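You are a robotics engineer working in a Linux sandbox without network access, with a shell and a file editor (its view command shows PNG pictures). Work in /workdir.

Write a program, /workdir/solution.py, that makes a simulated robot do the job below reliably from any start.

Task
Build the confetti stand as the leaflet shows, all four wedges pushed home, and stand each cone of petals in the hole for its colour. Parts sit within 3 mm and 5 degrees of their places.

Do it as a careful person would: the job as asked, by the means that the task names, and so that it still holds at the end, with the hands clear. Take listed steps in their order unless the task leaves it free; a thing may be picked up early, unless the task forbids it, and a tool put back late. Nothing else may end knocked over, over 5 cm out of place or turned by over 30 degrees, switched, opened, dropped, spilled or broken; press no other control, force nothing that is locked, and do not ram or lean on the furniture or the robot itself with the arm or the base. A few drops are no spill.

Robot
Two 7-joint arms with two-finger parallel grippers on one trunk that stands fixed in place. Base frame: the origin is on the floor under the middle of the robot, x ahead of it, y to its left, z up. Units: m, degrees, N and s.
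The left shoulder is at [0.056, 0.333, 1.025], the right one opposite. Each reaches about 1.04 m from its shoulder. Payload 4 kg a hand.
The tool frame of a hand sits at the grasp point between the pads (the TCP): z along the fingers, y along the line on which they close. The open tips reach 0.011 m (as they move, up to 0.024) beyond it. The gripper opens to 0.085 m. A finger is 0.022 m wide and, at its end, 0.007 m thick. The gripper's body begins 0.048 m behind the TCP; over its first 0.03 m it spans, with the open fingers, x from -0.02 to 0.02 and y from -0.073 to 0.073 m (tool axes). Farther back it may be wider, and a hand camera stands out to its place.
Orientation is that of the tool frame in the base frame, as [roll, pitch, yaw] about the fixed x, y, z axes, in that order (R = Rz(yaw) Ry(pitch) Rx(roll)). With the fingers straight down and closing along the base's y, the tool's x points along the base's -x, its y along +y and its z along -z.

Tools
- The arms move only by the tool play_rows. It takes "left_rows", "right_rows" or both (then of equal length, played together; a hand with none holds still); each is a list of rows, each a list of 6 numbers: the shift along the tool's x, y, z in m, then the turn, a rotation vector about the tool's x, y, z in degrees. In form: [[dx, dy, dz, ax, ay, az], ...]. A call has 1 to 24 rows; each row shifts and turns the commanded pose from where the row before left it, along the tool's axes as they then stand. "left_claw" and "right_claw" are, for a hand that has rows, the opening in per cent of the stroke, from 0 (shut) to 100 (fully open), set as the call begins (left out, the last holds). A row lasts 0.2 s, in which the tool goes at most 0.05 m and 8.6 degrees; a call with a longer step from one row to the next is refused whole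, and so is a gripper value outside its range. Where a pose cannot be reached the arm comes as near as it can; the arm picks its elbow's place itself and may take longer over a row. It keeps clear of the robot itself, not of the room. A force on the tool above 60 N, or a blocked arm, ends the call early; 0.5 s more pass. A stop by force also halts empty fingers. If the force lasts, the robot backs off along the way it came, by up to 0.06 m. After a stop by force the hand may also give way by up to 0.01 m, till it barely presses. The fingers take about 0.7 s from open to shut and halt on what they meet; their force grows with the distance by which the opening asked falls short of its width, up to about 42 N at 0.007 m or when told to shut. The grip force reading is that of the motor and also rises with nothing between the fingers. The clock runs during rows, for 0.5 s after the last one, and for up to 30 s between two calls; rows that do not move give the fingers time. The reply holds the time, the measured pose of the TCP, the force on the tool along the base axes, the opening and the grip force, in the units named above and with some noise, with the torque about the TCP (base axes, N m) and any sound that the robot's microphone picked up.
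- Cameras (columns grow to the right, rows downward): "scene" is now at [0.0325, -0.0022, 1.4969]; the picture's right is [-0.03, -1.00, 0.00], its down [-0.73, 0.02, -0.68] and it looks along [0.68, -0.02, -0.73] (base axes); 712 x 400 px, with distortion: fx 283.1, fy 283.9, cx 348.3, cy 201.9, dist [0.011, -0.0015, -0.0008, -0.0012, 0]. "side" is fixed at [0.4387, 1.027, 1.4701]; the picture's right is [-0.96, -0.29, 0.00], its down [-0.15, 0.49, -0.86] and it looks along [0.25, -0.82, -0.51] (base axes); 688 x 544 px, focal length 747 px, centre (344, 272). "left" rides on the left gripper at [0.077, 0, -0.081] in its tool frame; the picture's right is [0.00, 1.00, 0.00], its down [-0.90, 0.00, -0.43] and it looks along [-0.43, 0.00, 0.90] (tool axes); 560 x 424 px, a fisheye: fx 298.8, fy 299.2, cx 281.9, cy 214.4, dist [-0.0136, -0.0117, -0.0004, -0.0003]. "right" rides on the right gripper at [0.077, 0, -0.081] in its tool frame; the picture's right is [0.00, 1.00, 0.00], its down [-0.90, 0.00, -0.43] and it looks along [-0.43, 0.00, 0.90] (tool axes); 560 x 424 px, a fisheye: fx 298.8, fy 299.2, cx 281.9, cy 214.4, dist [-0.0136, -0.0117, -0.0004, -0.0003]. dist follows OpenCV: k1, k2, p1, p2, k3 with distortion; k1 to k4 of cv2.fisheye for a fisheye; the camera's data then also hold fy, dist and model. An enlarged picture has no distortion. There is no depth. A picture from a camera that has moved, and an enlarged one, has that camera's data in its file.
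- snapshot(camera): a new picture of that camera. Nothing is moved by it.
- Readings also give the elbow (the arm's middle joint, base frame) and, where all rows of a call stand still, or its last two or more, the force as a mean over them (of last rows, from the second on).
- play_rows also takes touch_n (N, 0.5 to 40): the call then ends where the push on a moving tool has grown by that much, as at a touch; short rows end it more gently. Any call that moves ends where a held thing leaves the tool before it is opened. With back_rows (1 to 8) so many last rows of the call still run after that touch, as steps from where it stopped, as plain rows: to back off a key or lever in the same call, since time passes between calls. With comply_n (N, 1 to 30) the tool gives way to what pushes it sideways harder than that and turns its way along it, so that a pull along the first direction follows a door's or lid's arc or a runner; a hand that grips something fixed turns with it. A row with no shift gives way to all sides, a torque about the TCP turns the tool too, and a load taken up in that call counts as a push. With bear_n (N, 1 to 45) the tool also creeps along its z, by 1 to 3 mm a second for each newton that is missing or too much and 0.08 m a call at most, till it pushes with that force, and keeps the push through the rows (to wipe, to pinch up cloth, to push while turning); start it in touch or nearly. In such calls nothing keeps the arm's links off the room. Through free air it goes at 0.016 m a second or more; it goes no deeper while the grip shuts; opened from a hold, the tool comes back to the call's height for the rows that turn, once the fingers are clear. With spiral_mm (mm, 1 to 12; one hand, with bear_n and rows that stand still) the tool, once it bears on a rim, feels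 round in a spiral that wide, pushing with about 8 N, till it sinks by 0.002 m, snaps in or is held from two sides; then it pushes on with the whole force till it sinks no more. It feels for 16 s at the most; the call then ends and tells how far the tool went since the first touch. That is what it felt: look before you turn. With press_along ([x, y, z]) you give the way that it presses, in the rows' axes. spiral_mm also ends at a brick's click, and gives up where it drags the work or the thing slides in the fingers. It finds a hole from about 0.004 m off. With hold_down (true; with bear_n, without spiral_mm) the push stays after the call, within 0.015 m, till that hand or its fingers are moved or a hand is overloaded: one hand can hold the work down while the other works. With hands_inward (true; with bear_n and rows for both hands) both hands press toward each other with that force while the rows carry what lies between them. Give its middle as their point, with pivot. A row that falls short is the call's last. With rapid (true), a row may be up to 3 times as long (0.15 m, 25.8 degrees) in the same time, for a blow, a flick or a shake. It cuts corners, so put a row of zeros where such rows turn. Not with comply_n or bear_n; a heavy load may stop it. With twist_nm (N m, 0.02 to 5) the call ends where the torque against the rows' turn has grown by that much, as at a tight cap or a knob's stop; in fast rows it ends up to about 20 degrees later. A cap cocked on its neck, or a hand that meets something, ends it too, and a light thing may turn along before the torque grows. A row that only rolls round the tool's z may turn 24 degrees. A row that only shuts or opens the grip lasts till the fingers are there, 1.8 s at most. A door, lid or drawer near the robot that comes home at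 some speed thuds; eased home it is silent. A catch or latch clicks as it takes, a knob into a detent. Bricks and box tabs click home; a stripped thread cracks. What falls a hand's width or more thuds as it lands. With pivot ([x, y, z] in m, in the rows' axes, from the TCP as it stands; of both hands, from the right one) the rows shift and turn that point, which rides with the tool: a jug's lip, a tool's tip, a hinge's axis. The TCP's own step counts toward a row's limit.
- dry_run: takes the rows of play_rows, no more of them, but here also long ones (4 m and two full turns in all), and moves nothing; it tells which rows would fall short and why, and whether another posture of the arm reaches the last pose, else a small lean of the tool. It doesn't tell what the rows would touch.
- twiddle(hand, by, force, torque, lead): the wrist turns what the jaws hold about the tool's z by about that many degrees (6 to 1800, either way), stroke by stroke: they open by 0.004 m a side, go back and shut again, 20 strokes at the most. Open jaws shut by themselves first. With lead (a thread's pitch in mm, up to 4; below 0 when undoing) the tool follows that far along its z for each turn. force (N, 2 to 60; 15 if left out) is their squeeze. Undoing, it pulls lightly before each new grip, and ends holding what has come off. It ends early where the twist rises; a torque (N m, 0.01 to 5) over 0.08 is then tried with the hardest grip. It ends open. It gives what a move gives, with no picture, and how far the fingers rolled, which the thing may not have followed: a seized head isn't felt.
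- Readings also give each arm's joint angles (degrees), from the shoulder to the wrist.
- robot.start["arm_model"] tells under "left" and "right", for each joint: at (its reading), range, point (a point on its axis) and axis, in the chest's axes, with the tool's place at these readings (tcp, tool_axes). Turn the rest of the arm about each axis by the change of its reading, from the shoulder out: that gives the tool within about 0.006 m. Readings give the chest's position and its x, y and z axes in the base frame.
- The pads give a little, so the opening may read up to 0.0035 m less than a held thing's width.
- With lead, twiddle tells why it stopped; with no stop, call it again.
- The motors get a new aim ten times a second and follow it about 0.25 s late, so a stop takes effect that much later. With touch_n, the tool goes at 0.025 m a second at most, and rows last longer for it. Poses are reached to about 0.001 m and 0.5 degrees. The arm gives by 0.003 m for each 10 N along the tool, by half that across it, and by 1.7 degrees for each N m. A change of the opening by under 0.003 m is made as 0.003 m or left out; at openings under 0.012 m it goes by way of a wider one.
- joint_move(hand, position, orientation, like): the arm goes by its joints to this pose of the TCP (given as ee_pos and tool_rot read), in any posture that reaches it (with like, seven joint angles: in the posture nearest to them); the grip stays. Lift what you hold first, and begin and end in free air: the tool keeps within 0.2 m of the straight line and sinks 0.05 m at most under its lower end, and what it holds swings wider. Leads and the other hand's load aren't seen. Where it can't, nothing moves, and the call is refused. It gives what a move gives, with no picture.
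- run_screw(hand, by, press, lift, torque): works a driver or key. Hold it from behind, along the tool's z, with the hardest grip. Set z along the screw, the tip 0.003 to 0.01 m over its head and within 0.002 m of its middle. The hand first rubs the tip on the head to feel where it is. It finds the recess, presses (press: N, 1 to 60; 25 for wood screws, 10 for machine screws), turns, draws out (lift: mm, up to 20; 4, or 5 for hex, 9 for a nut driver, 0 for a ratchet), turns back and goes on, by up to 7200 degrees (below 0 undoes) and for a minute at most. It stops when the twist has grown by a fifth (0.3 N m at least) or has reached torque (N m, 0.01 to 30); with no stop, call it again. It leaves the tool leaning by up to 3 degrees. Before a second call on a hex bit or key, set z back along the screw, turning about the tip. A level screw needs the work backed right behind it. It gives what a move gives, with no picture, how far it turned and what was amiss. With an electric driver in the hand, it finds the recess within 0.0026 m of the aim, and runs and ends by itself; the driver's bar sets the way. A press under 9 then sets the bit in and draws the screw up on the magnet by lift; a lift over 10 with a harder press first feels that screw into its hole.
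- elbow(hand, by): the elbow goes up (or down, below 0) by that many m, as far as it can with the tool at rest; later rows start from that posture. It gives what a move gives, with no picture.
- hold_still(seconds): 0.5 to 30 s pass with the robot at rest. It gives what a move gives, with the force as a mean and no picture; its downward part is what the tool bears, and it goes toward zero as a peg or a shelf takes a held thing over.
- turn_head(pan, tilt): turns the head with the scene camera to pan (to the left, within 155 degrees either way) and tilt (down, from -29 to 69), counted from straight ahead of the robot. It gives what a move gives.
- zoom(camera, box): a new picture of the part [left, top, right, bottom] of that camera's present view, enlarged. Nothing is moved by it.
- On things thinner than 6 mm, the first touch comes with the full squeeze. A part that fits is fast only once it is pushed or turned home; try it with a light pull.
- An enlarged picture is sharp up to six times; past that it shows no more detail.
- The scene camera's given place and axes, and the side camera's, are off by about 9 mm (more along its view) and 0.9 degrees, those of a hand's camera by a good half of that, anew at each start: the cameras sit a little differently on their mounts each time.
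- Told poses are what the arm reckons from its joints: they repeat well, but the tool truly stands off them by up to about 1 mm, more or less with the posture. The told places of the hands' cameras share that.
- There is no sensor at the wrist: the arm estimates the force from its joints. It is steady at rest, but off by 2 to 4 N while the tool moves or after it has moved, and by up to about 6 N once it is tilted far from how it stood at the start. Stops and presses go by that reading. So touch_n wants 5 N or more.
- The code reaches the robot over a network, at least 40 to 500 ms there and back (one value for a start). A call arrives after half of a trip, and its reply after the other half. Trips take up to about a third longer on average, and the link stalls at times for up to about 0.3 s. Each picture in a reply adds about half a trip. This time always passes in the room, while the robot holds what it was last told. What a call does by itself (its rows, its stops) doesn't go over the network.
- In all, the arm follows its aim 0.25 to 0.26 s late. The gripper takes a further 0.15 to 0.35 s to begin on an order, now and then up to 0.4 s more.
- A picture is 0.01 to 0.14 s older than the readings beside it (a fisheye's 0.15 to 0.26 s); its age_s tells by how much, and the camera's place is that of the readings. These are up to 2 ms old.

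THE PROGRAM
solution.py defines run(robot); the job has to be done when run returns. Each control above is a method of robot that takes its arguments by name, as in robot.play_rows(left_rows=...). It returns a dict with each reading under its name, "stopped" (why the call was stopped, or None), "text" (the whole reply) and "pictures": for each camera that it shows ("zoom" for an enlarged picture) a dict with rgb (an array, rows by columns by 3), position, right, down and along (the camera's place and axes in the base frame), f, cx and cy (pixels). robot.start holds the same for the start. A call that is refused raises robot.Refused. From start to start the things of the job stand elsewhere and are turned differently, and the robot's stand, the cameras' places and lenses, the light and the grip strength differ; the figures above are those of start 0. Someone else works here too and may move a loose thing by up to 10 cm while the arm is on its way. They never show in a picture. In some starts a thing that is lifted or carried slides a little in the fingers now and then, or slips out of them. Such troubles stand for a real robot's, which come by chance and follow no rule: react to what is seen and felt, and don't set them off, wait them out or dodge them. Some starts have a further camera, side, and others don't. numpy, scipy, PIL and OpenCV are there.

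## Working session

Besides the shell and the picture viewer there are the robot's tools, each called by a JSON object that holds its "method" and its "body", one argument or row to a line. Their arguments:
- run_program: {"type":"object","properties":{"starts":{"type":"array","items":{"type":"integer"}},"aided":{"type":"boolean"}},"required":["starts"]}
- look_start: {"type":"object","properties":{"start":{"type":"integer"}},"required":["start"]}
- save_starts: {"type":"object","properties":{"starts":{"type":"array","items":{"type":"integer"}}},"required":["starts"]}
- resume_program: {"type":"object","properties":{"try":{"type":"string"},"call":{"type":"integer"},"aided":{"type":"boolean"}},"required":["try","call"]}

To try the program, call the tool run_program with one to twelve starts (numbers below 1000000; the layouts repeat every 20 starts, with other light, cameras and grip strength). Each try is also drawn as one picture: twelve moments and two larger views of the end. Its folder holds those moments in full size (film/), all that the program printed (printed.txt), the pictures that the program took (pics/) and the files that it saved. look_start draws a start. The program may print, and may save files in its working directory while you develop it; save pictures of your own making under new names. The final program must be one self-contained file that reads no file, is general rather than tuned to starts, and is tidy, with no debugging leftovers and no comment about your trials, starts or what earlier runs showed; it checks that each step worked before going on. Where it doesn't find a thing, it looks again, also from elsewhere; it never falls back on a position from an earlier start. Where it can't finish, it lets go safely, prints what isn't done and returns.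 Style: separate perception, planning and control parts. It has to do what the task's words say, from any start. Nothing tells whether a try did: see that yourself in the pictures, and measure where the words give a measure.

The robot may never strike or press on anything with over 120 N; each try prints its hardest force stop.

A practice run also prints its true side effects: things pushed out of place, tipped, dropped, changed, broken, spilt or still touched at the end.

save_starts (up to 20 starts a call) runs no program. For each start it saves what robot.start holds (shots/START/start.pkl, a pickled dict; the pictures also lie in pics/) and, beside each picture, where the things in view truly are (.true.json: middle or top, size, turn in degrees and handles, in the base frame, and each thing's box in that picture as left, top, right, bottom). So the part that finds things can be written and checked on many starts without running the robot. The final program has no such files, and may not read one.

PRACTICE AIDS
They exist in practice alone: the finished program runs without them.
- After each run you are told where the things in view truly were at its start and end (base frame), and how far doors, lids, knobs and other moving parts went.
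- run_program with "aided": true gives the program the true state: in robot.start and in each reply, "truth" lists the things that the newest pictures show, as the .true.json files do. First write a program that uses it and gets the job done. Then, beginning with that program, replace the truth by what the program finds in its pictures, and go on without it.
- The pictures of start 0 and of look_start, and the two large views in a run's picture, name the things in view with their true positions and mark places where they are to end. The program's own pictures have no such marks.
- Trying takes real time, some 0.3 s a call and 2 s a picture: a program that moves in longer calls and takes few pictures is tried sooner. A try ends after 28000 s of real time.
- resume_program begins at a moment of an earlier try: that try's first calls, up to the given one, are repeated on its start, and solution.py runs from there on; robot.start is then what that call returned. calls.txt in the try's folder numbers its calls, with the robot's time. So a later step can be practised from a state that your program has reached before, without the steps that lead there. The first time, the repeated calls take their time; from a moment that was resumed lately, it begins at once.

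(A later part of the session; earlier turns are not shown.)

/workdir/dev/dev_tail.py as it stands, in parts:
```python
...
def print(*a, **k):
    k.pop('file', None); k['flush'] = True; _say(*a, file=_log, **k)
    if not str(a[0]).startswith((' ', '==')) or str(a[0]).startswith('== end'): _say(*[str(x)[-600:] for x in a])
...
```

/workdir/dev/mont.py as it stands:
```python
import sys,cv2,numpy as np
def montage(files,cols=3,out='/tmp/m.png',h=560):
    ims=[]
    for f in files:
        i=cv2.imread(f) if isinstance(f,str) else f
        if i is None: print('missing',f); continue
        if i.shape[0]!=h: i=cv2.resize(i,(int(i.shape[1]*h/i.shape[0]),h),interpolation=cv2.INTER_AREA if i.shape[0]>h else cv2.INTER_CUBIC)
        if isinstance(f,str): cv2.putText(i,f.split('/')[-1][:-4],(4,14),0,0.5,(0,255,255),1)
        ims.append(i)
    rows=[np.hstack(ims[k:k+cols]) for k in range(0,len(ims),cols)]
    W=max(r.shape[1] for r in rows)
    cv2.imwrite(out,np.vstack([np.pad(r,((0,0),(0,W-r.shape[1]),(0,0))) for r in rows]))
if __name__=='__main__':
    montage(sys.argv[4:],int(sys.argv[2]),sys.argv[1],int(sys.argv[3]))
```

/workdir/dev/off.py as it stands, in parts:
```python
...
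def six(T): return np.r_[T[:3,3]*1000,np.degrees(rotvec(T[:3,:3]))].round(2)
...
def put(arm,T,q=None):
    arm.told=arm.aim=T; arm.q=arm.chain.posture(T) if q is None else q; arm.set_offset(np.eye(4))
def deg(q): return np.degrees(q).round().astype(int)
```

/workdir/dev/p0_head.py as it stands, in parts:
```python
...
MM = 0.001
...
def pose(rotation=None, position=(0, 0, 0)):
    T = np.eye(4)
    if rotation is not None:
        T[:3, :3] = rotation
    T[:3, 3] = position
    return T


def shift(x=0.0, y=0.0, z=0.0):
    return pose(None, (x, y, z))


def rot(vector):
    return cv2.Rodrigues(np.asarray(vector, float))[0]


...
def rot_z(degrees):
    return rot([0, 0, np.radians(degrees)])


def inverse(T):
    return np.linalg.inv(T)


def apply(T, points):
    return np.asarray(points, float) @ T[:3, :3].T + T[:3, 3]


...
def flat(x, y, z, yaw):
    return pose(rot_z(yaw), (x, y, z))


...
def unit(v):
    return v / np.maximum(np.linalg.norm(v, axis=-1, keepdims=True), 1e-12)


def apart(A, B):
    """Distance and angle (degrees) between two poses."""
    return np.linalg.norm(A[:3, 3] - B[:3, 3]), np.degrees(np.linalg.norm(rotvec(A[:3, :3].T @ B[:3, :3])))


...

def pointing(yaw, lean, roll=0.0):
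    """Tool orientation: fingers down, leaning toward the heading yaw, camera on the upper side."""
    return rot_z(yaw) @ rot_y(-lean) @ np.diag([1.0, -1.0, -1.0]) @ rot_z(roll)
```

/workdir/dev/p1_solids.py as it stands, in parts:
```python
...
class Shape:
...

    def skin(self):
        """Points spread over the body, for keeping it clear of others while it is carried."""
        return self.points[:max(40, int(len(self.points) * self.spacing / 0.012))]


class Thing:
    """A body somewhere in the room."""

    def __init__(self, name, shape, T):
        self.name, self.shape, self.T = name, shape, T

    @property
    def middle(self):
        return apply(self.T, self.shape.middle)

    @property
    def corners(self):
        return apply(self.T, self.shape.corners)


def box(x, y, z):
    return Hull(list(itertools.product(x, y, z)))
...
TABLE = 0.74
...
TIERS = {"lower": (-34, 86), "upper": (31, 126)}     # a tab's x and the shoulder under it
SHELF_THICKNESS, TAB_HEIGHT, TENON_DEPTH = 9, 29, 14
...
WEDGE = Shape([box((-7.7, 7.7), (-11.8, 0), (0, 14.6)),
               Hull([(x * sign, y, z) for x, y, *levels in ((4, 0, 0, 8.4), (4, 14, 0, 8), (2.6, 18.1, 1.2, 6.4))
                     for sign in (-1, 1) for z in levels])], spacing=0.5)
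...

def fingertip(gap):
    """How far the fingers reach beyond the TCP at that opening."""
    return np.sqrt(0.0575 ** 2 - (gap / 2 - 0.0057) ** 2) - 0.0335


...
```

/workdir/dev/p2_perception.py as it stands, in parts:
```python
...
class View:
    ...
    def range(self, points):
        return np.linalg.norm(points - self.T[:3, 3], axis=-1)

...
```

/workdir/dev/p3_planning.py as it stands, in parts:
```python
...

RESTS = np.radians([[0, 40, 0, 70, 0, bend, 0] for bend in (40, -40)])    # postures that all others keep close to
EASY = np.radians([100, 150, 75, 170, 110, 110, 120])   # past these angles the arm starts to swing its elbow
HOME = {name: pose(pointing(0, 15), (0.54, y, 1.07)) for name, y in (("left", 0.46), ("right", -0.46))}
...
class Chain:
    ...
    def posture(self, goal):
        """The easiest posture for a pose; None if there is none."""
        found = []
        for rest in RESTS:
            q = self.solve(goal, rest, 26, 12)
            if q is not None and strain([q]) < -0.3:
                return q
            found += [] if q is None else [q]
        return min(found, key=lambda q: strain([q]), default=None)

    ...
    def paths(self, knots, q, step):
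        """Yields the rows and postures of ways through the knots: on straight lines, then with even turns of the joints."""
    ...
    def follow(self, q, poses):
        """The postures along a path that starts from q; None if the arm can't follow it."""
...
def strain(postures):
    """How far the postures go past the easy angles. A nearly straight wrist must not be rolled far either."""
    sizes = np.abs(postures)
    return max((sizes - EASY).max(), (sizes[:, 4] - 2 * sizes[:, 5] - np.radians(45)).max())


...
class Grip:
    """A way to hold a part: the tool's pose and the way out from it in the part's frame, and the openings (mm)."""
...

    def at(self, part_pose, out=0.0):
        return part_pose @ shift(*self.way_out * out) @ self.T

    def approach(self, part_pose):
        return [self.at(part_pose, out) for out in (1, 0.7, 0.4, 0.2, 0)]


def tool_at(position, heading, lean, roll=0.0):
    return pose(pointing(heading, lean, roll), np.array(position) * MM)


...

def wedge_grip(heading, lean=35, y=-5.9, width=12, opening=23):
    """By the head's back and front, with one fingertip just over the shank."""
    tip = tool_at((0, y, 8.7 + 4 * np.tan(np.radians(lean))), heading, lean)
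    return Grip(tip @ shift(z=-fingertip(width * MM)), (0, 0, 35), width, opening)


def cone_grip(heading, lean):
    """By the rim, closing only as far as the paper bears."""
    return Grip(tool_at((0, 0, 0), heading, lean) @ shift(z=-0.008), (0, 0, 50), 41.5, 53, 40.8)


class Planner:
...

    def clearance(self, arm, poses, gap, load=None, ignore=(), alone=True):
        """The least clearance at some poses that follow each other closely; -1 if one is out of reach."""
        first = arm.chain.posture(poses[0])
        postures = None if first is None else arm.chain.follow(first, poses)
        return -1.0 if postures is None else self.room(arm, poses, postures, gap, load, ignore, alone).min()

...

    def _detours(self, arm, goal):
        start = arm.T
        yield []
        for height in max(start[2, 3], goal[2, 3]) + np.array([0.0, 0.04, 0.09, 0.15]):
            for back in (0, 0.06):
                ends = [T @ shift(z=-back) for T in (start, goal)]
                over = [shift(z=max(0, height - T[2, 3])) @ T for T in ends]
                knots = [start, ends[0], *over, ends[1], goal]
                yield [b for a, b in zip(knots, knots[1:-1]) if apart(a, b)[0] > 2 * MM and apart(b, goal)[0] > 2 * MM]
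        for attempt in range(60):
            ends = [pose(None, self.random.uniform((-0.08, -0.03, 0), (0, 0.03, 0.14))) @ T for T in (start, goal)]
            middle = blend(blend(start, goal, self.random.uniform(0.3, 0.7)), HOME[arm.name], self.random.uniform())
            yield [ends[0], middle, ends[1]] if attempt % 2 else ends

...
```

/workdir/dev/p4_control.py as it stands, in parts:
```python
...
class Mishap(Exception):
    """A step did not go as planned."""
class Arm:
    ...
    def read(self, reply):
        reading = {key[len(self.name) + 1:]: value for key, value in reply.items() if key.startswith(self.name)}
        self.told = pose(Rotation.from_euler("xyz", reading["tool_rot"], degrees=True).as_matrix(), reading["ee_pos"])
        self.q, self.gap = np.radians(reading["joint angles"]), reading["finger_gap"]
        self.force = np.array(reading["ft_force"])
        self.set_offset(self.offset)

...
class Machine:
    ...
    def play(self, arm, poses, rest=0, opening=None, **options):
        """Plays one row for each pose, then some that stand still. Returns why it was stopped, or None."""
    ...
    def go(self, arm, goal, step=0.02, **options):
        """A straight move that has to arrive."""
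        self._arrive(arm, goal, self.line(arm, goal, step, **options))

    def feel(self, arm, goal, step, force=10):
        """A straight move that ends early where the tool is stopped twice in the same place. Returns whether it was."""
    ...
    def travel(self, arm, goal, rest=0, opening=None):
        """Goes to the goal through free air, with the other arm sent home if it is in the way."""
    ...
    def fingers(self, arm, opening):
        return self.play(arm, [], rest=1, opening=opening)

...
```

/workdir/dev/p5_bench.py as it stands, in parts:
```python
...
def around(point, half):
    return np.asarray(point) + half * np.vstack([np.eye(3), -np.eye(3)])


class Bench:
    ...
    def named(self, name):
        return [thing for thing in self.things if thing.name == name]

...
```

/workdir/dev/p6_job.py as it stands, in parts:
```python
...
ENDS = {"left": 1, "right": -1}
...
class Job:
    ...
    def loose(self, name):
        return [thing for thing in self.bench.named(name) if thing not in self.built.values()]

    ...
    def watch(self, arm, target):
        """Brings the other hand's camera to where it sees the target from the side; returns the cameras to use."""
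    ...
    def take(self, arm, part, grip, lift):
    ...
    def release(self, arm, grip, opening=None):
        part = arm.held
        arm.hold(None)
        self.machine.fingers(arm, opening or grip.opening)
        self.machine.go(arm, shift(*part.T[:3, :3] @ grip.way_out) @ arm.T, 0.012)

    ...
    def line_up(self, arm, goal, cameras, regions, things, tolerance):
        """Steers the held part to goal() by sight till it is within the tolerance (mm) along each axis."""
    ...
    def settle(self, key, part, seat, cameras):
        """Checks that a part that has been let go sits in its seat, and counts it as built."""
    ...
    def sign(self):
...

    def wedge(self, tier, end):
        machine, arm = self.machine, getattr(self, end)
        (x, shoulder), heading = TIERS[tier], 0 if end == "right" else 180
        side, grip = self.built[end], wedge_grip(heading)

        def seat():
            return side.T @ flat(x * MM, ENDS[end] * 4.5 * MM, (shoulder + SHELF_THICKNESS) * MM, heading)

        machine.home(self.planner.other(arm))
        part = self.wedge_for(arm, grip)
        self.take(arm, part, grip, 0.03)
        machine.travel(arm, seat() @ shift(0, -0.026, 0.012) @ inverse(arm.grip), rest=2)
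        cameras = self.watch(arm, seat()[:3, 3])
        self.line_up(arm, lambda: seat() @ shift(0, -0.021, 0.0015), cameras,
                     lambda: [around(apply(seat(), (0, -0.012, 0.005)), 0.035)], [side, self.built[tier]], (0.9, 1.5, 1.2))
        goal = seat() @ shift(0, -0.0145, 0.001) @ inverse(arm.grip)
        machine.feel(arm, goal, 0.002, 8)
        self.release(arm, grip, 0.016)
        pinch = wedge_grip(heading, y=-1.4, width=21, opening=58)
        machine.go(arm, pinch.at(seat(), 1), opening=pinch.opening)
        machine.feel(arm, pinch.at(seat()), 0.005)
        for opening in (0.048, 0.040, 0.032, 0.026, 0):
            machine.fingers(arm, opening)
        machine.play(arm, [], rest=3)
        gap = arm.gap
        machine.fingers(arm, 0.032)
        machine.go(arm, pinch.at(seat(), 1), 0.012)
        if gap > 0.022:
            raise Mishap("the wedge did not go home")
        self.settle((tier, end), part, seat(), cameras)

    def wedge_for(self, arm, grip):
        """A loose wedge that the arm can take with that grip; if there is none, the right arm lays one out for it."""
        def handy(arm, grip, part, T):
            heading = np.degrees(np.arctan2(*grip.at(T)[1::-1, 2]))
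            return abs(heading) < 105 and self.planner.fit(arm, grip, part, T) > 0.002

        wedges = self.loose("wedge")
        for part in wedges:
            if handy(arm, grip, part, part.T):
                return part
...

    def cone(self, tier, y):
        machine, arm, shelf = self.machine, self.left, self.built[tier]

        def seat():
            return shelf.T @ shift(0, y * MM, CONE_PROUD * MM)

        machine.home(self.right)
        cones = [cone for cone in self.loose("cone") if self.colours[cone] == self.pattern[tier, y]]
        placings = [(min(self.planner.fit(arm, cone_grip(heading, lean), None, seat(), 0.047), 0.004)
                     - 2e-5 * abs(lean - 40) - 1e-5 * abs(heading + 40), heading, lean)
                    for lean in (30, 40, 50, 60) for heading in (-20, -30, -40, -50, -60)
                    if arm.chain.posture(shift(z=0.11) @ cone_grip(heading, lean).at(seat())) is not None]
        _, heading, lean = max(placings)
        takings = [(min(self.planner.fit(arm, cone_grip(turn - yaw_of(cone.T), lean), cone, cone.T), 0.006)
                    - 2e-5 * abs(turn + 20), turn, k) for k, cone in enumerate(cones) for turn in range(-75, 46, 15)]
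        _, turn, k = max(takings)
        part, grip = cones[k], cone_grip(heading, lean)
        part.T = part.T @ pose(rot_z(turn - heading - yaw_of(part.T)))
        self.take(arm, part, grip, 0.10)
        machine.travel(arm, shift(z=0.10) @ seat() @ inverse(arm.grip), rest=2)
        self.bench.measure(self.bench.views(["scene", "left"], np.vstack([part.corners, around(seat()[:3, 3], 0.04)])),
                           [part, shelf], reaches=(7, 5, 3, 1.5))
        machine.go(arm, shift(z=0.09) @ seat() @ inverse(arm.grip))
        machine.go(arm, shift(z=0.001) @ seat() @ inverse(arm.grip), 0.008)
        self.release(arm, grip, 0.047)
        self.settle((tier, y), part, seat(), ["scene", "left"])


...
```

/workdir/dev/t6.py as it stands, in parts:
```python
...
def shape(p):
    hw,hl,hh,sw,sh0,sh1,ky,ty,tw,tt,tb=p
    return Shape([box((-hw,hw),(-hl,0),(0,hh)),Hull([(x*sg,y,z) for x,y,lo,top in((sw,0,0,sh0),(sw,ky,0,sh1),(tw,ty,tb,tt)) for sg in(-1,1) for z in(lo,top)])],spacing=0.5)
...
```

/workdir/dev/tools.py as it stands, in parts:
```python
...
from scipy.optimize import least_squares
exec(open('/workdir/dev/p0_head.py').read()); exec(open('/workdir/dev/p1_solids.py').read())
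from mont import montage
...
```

View /tmp/a.png

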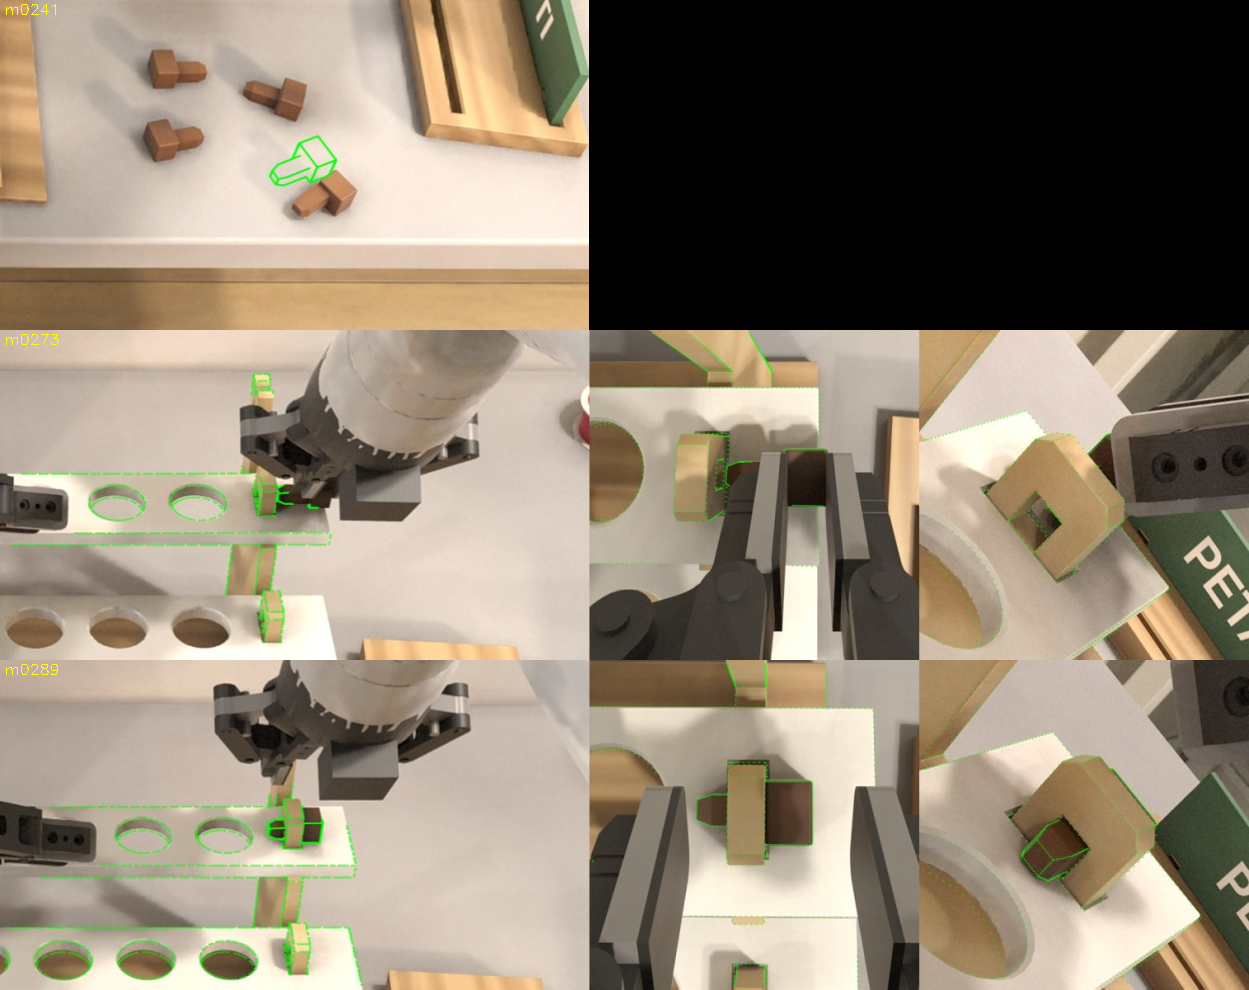

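```bash
cd /workdir/dev && python3 - <<'EOF'
s=open('p0_head.py').read()
s=s.replace('''def pointing(''','''def tipping(up):
    """The least turn that brings that axis of a body upright."""
    axis = np.cross(up, (0, 0, 1))
    return rot(unit(axis if np.linalg.norm(axis) > 1e-6 else np.array([0, 1.0, 0])) * np.arccos(np.clip(up[2], -1, 1)))


def pointing(''')
open('p0_head.py','w').write(s)

s=open('p1_solids.py').read()
s=s.replace('''    def skin(self):''','''    def resting(self, up):
        """The body's pose when it lies with that axis up, on the plane z = 0 and with its middle over the origin."""
        turn = tipping(unit(np.array(up, float)))
        lowest = min((solid.corners @ turn[2]).min() for solid in self.solids)
        return pose(turn, (*-(turn @ self.middle)[:2], -lowest))

    def skin(self):''')
s=s.replace('''    @property
    def corners(self):
        return apply(self.T, self.shape.corners)
''','''    @property
    def corners(self):
        return apply(self.T, self.shape.corners)

    @property
    def up(self):
        """Which of its own axes points up."""
        k = np.argmax(np.abs(self.T[2, :3]))
        return tuple(int(np.sign(self.T[2, k])) * (i == k) for i in range(3))
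''')
s=s.replace('''def fingertip(gap):''','''# The axes that may point up when a part lies by itself.
UPRIGHT = (0, 0, 1)
RESTS = {"wedge": [UPRIGHT, (1, 0, 0), (-1, 0, 0), (0, 1, 0), (0, 0, -1)]}


def fingertip(gap):''')
open('p1_solids.py','w').write(s)

s=open('p3_planning.py').read()
s=s.replace("RESTS = np.radians","POSTURES = np.radians").replace("for rest in RESTS:","for rest in POSTURES:")
s=s.replace("EASY = np.radians([100, 150, 75, 170, 110, 110, 120])","EASY = np.radians([100, 130, 80, 150, 110, 115, 125])")
a=s.index('def wedge_grip('); b=s.index('def cone_grip(')
s=s[:a]+'''def tip_grip(tip, width, opening, way_out=(0, 0, 35)):
    """The grip with the middle between the fingers' ends at that pose."""
    return Grip(tip @ shift(z=-fingertip(width * MM)), way_out, width, opening)


def wedge_grip(heading, lean, y=-5.9, width=12, opening=23):
    """By the head's back and front, with one fingertip just over the shank."""
    return tip_grip(tool_at((0, y, 8.7 + 4 * np.tan(np.radians(lean))), heading, lean), width, opening)


def wedge_grips_from_above(up):
    """By two free faces of the head, for a wedge that lies with that axis up."""
    level = WEDGE.resting(up)
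    head = apply(level, np.array([0, -5.9, 7.3]) * MM) / MM
    for heading, lean in itertools.product((0, 90, 180, 270), (0, 15)):
        tip = inverse(level) @ tool_at((*head[:2], 3 + 11 * np.sin(np.radians(lean))), heading, lean)
        if abs(tip[1, 1]) < 0.5:
            yield tip_grip(tip, np.abs(tip[:3, 1]) @ (15.4, 0, 14.6), 26, 35 * np.array(up))


def wedge_grips_to_tip(up):
    """Grips over the edge between two faces, by which the wedge goes from lying with that axis up to the axis returned."""
    if up[0]:
        after, tip, width = UPRIGHT, tool_at((2.3 * up[0], -5.9, 10.4), 90 + 90 * up[0], 45), 12
    elif up[1]:
        after, tip, width = UPRIGHT, tool_at((0, -2.5, 7), -90, 45), 15.4
    else:
        after, tip, width = (0, 1, 0), tool_at((0, -4.8, 5.3), -90, 135), 15.4
    return after, [tip_grip(tip @ pose(rot_z(roll)), width, width + 9, 35 * np.array(up)) for roll in (0, 180)]


'''+s[b:]
s=s.replace('''    def at(self, part_pose, out=0.0):''','''    def leaving(self, way_out):
        """The same grip with another way out."""
        return Grip(self.T, way_out, self.width / MM, self.opening / MM, self.squeeze / MM)

    def at(self, part_pose, out=0.0):''')
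a=s.index('    def clearance('); b=s.index('    def _detours')
s=s[:a]+'''    def ease(self, arm, poses, gap, load=None, ignore=()):
        """How well the arm gets through some poses that follow each other closely, the other arm left aside:
        the least clearance, up to 4 mm, less something for a strained posture. Over 0 will do."""
        first = arm.chain.posture(poses[0])
        postures = None if first is None else arm.chain.follow(first, poses)
        if postures is None:
            return -1.0
        room = self.room(arm, poses, postures, gap, load, ignore, alone=True).min()
        return min(room, 4 * MM) - 5 * MM * max(0, strain(postures) + 0.3)

    def fit(self, arm, grip, part, part_pose, opening=None):
        """The ease with which the arm gets at the part, were it at that pose."""
        return self.ease(arm, grip.approach(part_pose), opening or grip.opening, ignore=[part])

    def route(self, arm, goal, step, gap):
        """The rows of a clear way from where the arm is to the goal; None if there is none."""
        load = None if arm.held is None else (arm.held.shape, arm.grip)
        end = arm.chain.posture(goal)
        if end is None or self.room(arm, [goal], [end], gap, load)[0] < 0:
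            return None
        unavoidable, found = max(strain([arm.q, end]), -0.4), []
        for vias in self._detours(arm, goal):
            for poses, postures in arm.chain.paths([arm.T, *vias, goal], arm.q, step):
                room = self.room(arm, [arm.T, *poses], [arm.q, *postures], gap, load)
                gone = np.cumsum([apart(a, b)[0] for a, b in zip([arm.T, *poses], poses)])
                wanted = np.minimum(room[0] + 0.1 * gone, max(room[-1], 2 * MM) + 0.1 * (gone[-1] - gone)) - 2 * MM
                if np.all(room[1:] >= np.minimum(wanted, self.MARGIN)):
                    excess = max(0, strain(postures) - unavoidable) + max(0, strain(postures[-1:]) - max(strain([end]), -0.4))
                    found.append((excess + 0.01 * len(poses), poses))
                    if excess < 0.2:
                        return poses
            if len(found) > 5:
                break
        return min(found, key=lambda entry: entry[0])[1] if found else None

'''+s[b:]
open('p3_planning.py','w').write(s)

s=open('p6_job.py').read()
a=s.index('    def wedge(self'); b=s.index('    def cone(self')
s=s[:a]+'''    def wedge(self, tier, end):
        machine, arm = self.machine, getattr(self, end)
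        (x, shoulder), heading = TIERS[tier], 0 if end == "right" else 180
        side = self.built[end]

        def seat():
            return side.T @ flat(x * MM, ENDS[end] * 4.5 * MM, (shoulder + SHELF_THICKNESS) * MM, heading)

        lean = next((lean for lean in (25, 35) if self.planner.fit(arm, wedge_grip(heading, lean), None,
                                                                   shift(z=0.02) @ seat()) > 3 * MM), 45)
        grip = wedge_grip(heading, lean)
        part = self.wedge_for(arm, grip)
        self.take(arm, part, grip, 0.03)
        machine.travel(arm, seat() @ shift(0, -0.026, 0.012) @ inverse(arm.grip), rest=2)
        cameras = self.watch(arm, seat()[:3, 3])
        self.line_up(arm, lambda: seat() @ shift(0, -0.021, 0.0015), cameras,
                     lambda: [around(apply(seat(), (0, -0.012, 0.005)), 0.035)], [side, self.built[tier]], (0.9, 1.5, 1.2))
        machine.feel(arm, seat() @ shift(0, -0.0145, 0.001) @ inverse(arm.grip), 0.002, 8)
        self.release(arm, grip, 0.016)
        pinch = wedge_grip(heading, lean, y=-1.4, width=21, opening=58)
        machine.go(arm, pinch.at(seat(), 1), opening=pinch.opening)
        machine.feel(arm, pinch.at(seat()), 0.005)
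        for opening in (0.048, 0.040, 0.032, 0.026, 0):
            machine.fingers(arm, opening)
        machine.play(arm, [], rest=3)
        gap = arm.gap
        machine.fingers(arm, 0.032)
        machine.go(arm, pinch.at(seat(), 1), 0.012)
        if gap > 0.022:
            raise Mishap("the wedge did not go home")
        self.settle((tier, end), part, seat(), cameras)

    def wedge_for(self, arm, grip):
        """A loose wedge that the arm can take with that grip. If there is none, one is laid out for it."""
        planner = self.planner

        def handy(part, T, up):
            if up == UPRIGHT:
                return planner.fit(arm, grip, part, T)
            return max(planner.fit(self.right, tipper, part, T) for tipper in wedge_grips_to_tip(up)[1])

        for _ in range(5):
            wedges = sorted(self.loose("wedge"), key=lambda part: RESTS["wedge"].index(part.up))
            eases = [handy(part, part.T, UPRIGHT) if part.up == UPRIGHT else -1 for part in wedges]
            if max(eases) > 1.5 * MM:
                return wedges[np.argmax(eases)]
            move = next(filter(None, (self.wedge_move(part, handy) for part in wedges)), None)
            if move is None:
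                break
            self.lay_out(*move)
        raise Mishap("no wedge is within reach")

    def wedge_move(self, part, handy):
        """An arm, a grip and a spot on the empty carrier that leave the wedge nearer to upright, or handier."""
        planner, carrier = self.planner, self.bench.named("carrier")[0]
        others = [wedge.middle for wedge in self.loose("wedge") if wedge is not part]
        spots = [carrier.T @ shift(0.015, y, 0.006) for y in (-0.02, 0.05, -0.07)]
        spot = next((T for T in spots if all(np.linalg.norm(T[:3, 3] - other) > 0.06 for other in others)), spots[0])
        ways = [wedge_grips_to_tip(part.up)] * (part.up != UPRIGHT) + [(part.up, list(wedge_grips_from_above(part.up)))]
        for up, grips in ways:
            lying = [spot @ pose(rot_z(yaw)) @ WEDGE.resting(up) for yaw in range(0, 360, 30)]
            lying = [(ease, T) for T in lying if (ease := handy(part, T, up)) > 0]
            for arm in (self.right, self.left):
                moves = []
                for grip in grips:
                    if (taking := planner.fit(arm, grip, part, part.T)) > 0:
                        putting = grip.leaving(35 * np.array(up))
                        moves += [(taking + ease + laying, (arm, part, grip, putting, T)) for ease, T in lying
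                                  if (laying := planner.fit(arm, putting, part, shift(z=0.003) @ T)) > 0]
                if moves:
                    return max(moves, key=lambda move: move[0])[1]
        return None

    def lay_out(self, arm, part, taking, putting, spot):
        self.take(arm, part, taking, 0.03)
        self.machine.travel(arm, shift(z=0.02) @ spot @ inverse(arm.grip))
        self.machine.feel(arm, shift(z=0.0015) @ spot @ inverse(arm.grip), 0.003, 8)
        self.release(arm, putting)
        part.T = spot

'''+s[b:]
open('p6_job.py','w').write(s)
EOF
cat > t11.py <<'EOF'
from off import *
job=load('017_start0/ck0337.pkl'); L,R=job.machine.arms; P=job.planner
put(L,HOME['left']); put(R,HOME['right'])
W=job.loose('wedge'); print([six(w.T) for w in W])
part=W[1]; job.bench.things.remove(W[0])
def lay(arm,p,a,b,spot):
    print('   move',arm.name,p.up,deg(arm.chain.posture(a.at(p.T))),deg(arm.chain.posture(b.at(spot))),end=' -> '); p.T=spot; print(p.up)
job.lay_out=lay
rng=np.random.default_rng(0)
for up in RESTS['wedge']:
  for k in range(3):
    x,y,yaw=rng.uniform(.49,.6),rng.uniform(-.33,-.22),rng.uniform(0,360)
    part.T=flat(x,y,TABLE,yaw)@WEDGE.resting(up); print(up,round(x,3),round(y,3),round(yaw)); t=time.time()
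    try: job.wedge_for(*((L,wedge_grip(180,25)) if k else (R,wedge_grip(0,25))))
    except Mishap as e: print('   ',e)
    print('   time',round(time.time()-t,1))
EOF
python3 t11.py
```

```text
[array([ 563.04, -302.59,  740.05,    0.  ,   -0.  ,  -24.44]), array([ 563.15, -302.45,  740.02,   -0.  ,   -0.  ,  -24.54])]
(0, 0, 1) 0.56 -0.3 15
   time 0.0
(0, 0, 1) 0.492 -0.241 329
   move right (np.int64(0), np.int64(0), np.int64(1)) [-18  42 -28 118  21  16  37] [ 49  59  26  67  -8  59 -94] -> (np.int64(0), np.int64(0), np.int64(1))
   time 0.5
(0, 0, 1) 0.557 -0.25 196
   time 0.0
(1, 0, 0) 0.593 -0.24 1
   move right (np.int64(1), np.int64(0), np.int64(0)) [ 13  49  -1 133 -14 -48   1] [51 71  5 51 37 80 54] -> (np.int64(0), np.int64(0), np.int64(1))
   time 0.3
(1, 0, 0) 0.584 -0.326 263
   move right (np.int64(1), np.int64(0), np.int64(0)) [26 64  5 72 35 74 41] [ 80  70  55  87 -10  34 -81] -> (np.int64(0), np.int64(0), np.int64(1))
   time 0.3
(1, 0, 0) 0.509 -0.235 195
   move right (np.int64(1), np.int64(0), np.int64(0)) [ 14  78   0  36   1 111   1] [ 80  70  55  87 -10  34 -81] -> (np.int64(0), np.int64(0), np.int64(1))
   time 0.2
(-1, 0, 0) 0.523 -0.284 10
   move right (np.int64(-1), np.int64(0), np.int64(0)) [-29  53 -39  98  23  42  85] [ 49  59  26  67  -8  59 -94] -> (np.int64(-1), np.int64(0), np.int64(0))
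   move right (np.int64(-1), np.int64(0), np.int64(0)) [ 29  49  -3 122  -7 -36   4] [ -4  59 -15  89 -53  41 -53] -> (np.int64(0), np.int64(0), np.int64(1))
   time 1.1
(-1, 0, 0) 0.504 -0.256 233
   move right (np.int64(-1), np.int64(0), np.int64(0)) [-49  59 -39 131  49 -15  33] [ -4  59 -15  89 -53  41 -53] -> (np.int64(0), np.int64(0), np.int64(1))
   time 0.3
(-1, 0, 0) 0.558 -0.288 359
   move right (np.int64(-1), np.int64(0), np.int64(0)) [-27  53 -36  94  20  41  77] [ 49  59  26  67  -8  59 -94] -> (np.int64(-1), np.int64(0), np.int64(0))
   move right (np.int64(-1), np.int64(0), np.int64(0)) [ 29  49  -3 122  -7 -36   4] [ -4  59 -15  89 -53  41 -53] -> (np.int64(0), np.int64(0), np.int64(1))
   time 1.1
(0, 1, 0) 0.598 -0.255 234
   move right (np.int64(0), np.int64(1), np.int64(0)) [ 32  51   0 114  97  41  21] [ 80  71  56  89 -12  32 -79] -> (np.int64(0), np.int64(0), np.int64(1))
   time 0.3
(0, 1, 0) 0.566 -0.287 49
   move right (np.int64(0), np.int64(1), np.int64(0)) [-12  77  -8  39 -16 102 -32] [ 80  71  56  89 -12  32 -79] -> (np.int64(0), np.int64(0), np.int64(1))
   time 0.3
(0, 1, 0) 0.569 -0.272 112
   move right (np.int64(0), np.int64(1), np.int64(0)) [-23  57 -37  85  21  52  96] [ 41  49  13  88  -2  32 -35] -> (np.int64(0), np.int64(1), np.int64(0))
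   move right (np.int64(0), np.int64(1), np.int64(0)) [ -4  58 -16  91 -54  39 -52] [ 80  71  56  89 -12  32 -79] -> (np.int64(0), np.int64(0), np.int64(1))
   time 1.4
(0, 0, -1) 0.543 -0.232 336
   move right (np.int64(0), np.int64(0), np.int64(-1)) [29 70  3 55 24 92 32] [-11  77 -47  58   3  67 105] -> (np.int64(0), np.int64(1), np.int64(0))
   move right (np.int64(0), np.int64(1), np.int64(0)) [51 70  4 54 38 79 52] [ 80  71  56  89 -12  32 -79] -> (np.int64(0), np.int64(0), np.int64(1))
   time 0.8
(0, 0, -1) 0.529 -0.267 116
   move right (np.int64(0), np.int64(0), np.int64(-1)) [ -48   73  -59  139  -21  -50 -100] [-11  77 -47  58   3  67 105] -> (np.int64(0), np.int64(1), np.int64(0))
   move right (np.int64(0), np.int64(1), np.int64(0)) [51 70  4 54 38 79 52] [ 80  71  56  89 -12  32 -79] -> (np.int64(0), np.int64(0), np.int64(1))
   time 0.8
(0, 0, -1) 0.555 -0.293 141
   move right (np.int64(0), np.int64(0), np.int64(-1)) [-15  50   9 120  82 -49 -16] [51 70  4 54 37 79 52] -> (np.int64(0), np.int64(1), np.int64(0))
   move right (np.int64(0), np.int64(1), np.int64(0)) [  2  69 -11  59 -33  72 -55] [ 80  71  56  89 -12  32 -79] -> (np.int64(0), np.int64(0), np.int64(1))
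   time 0.7
```

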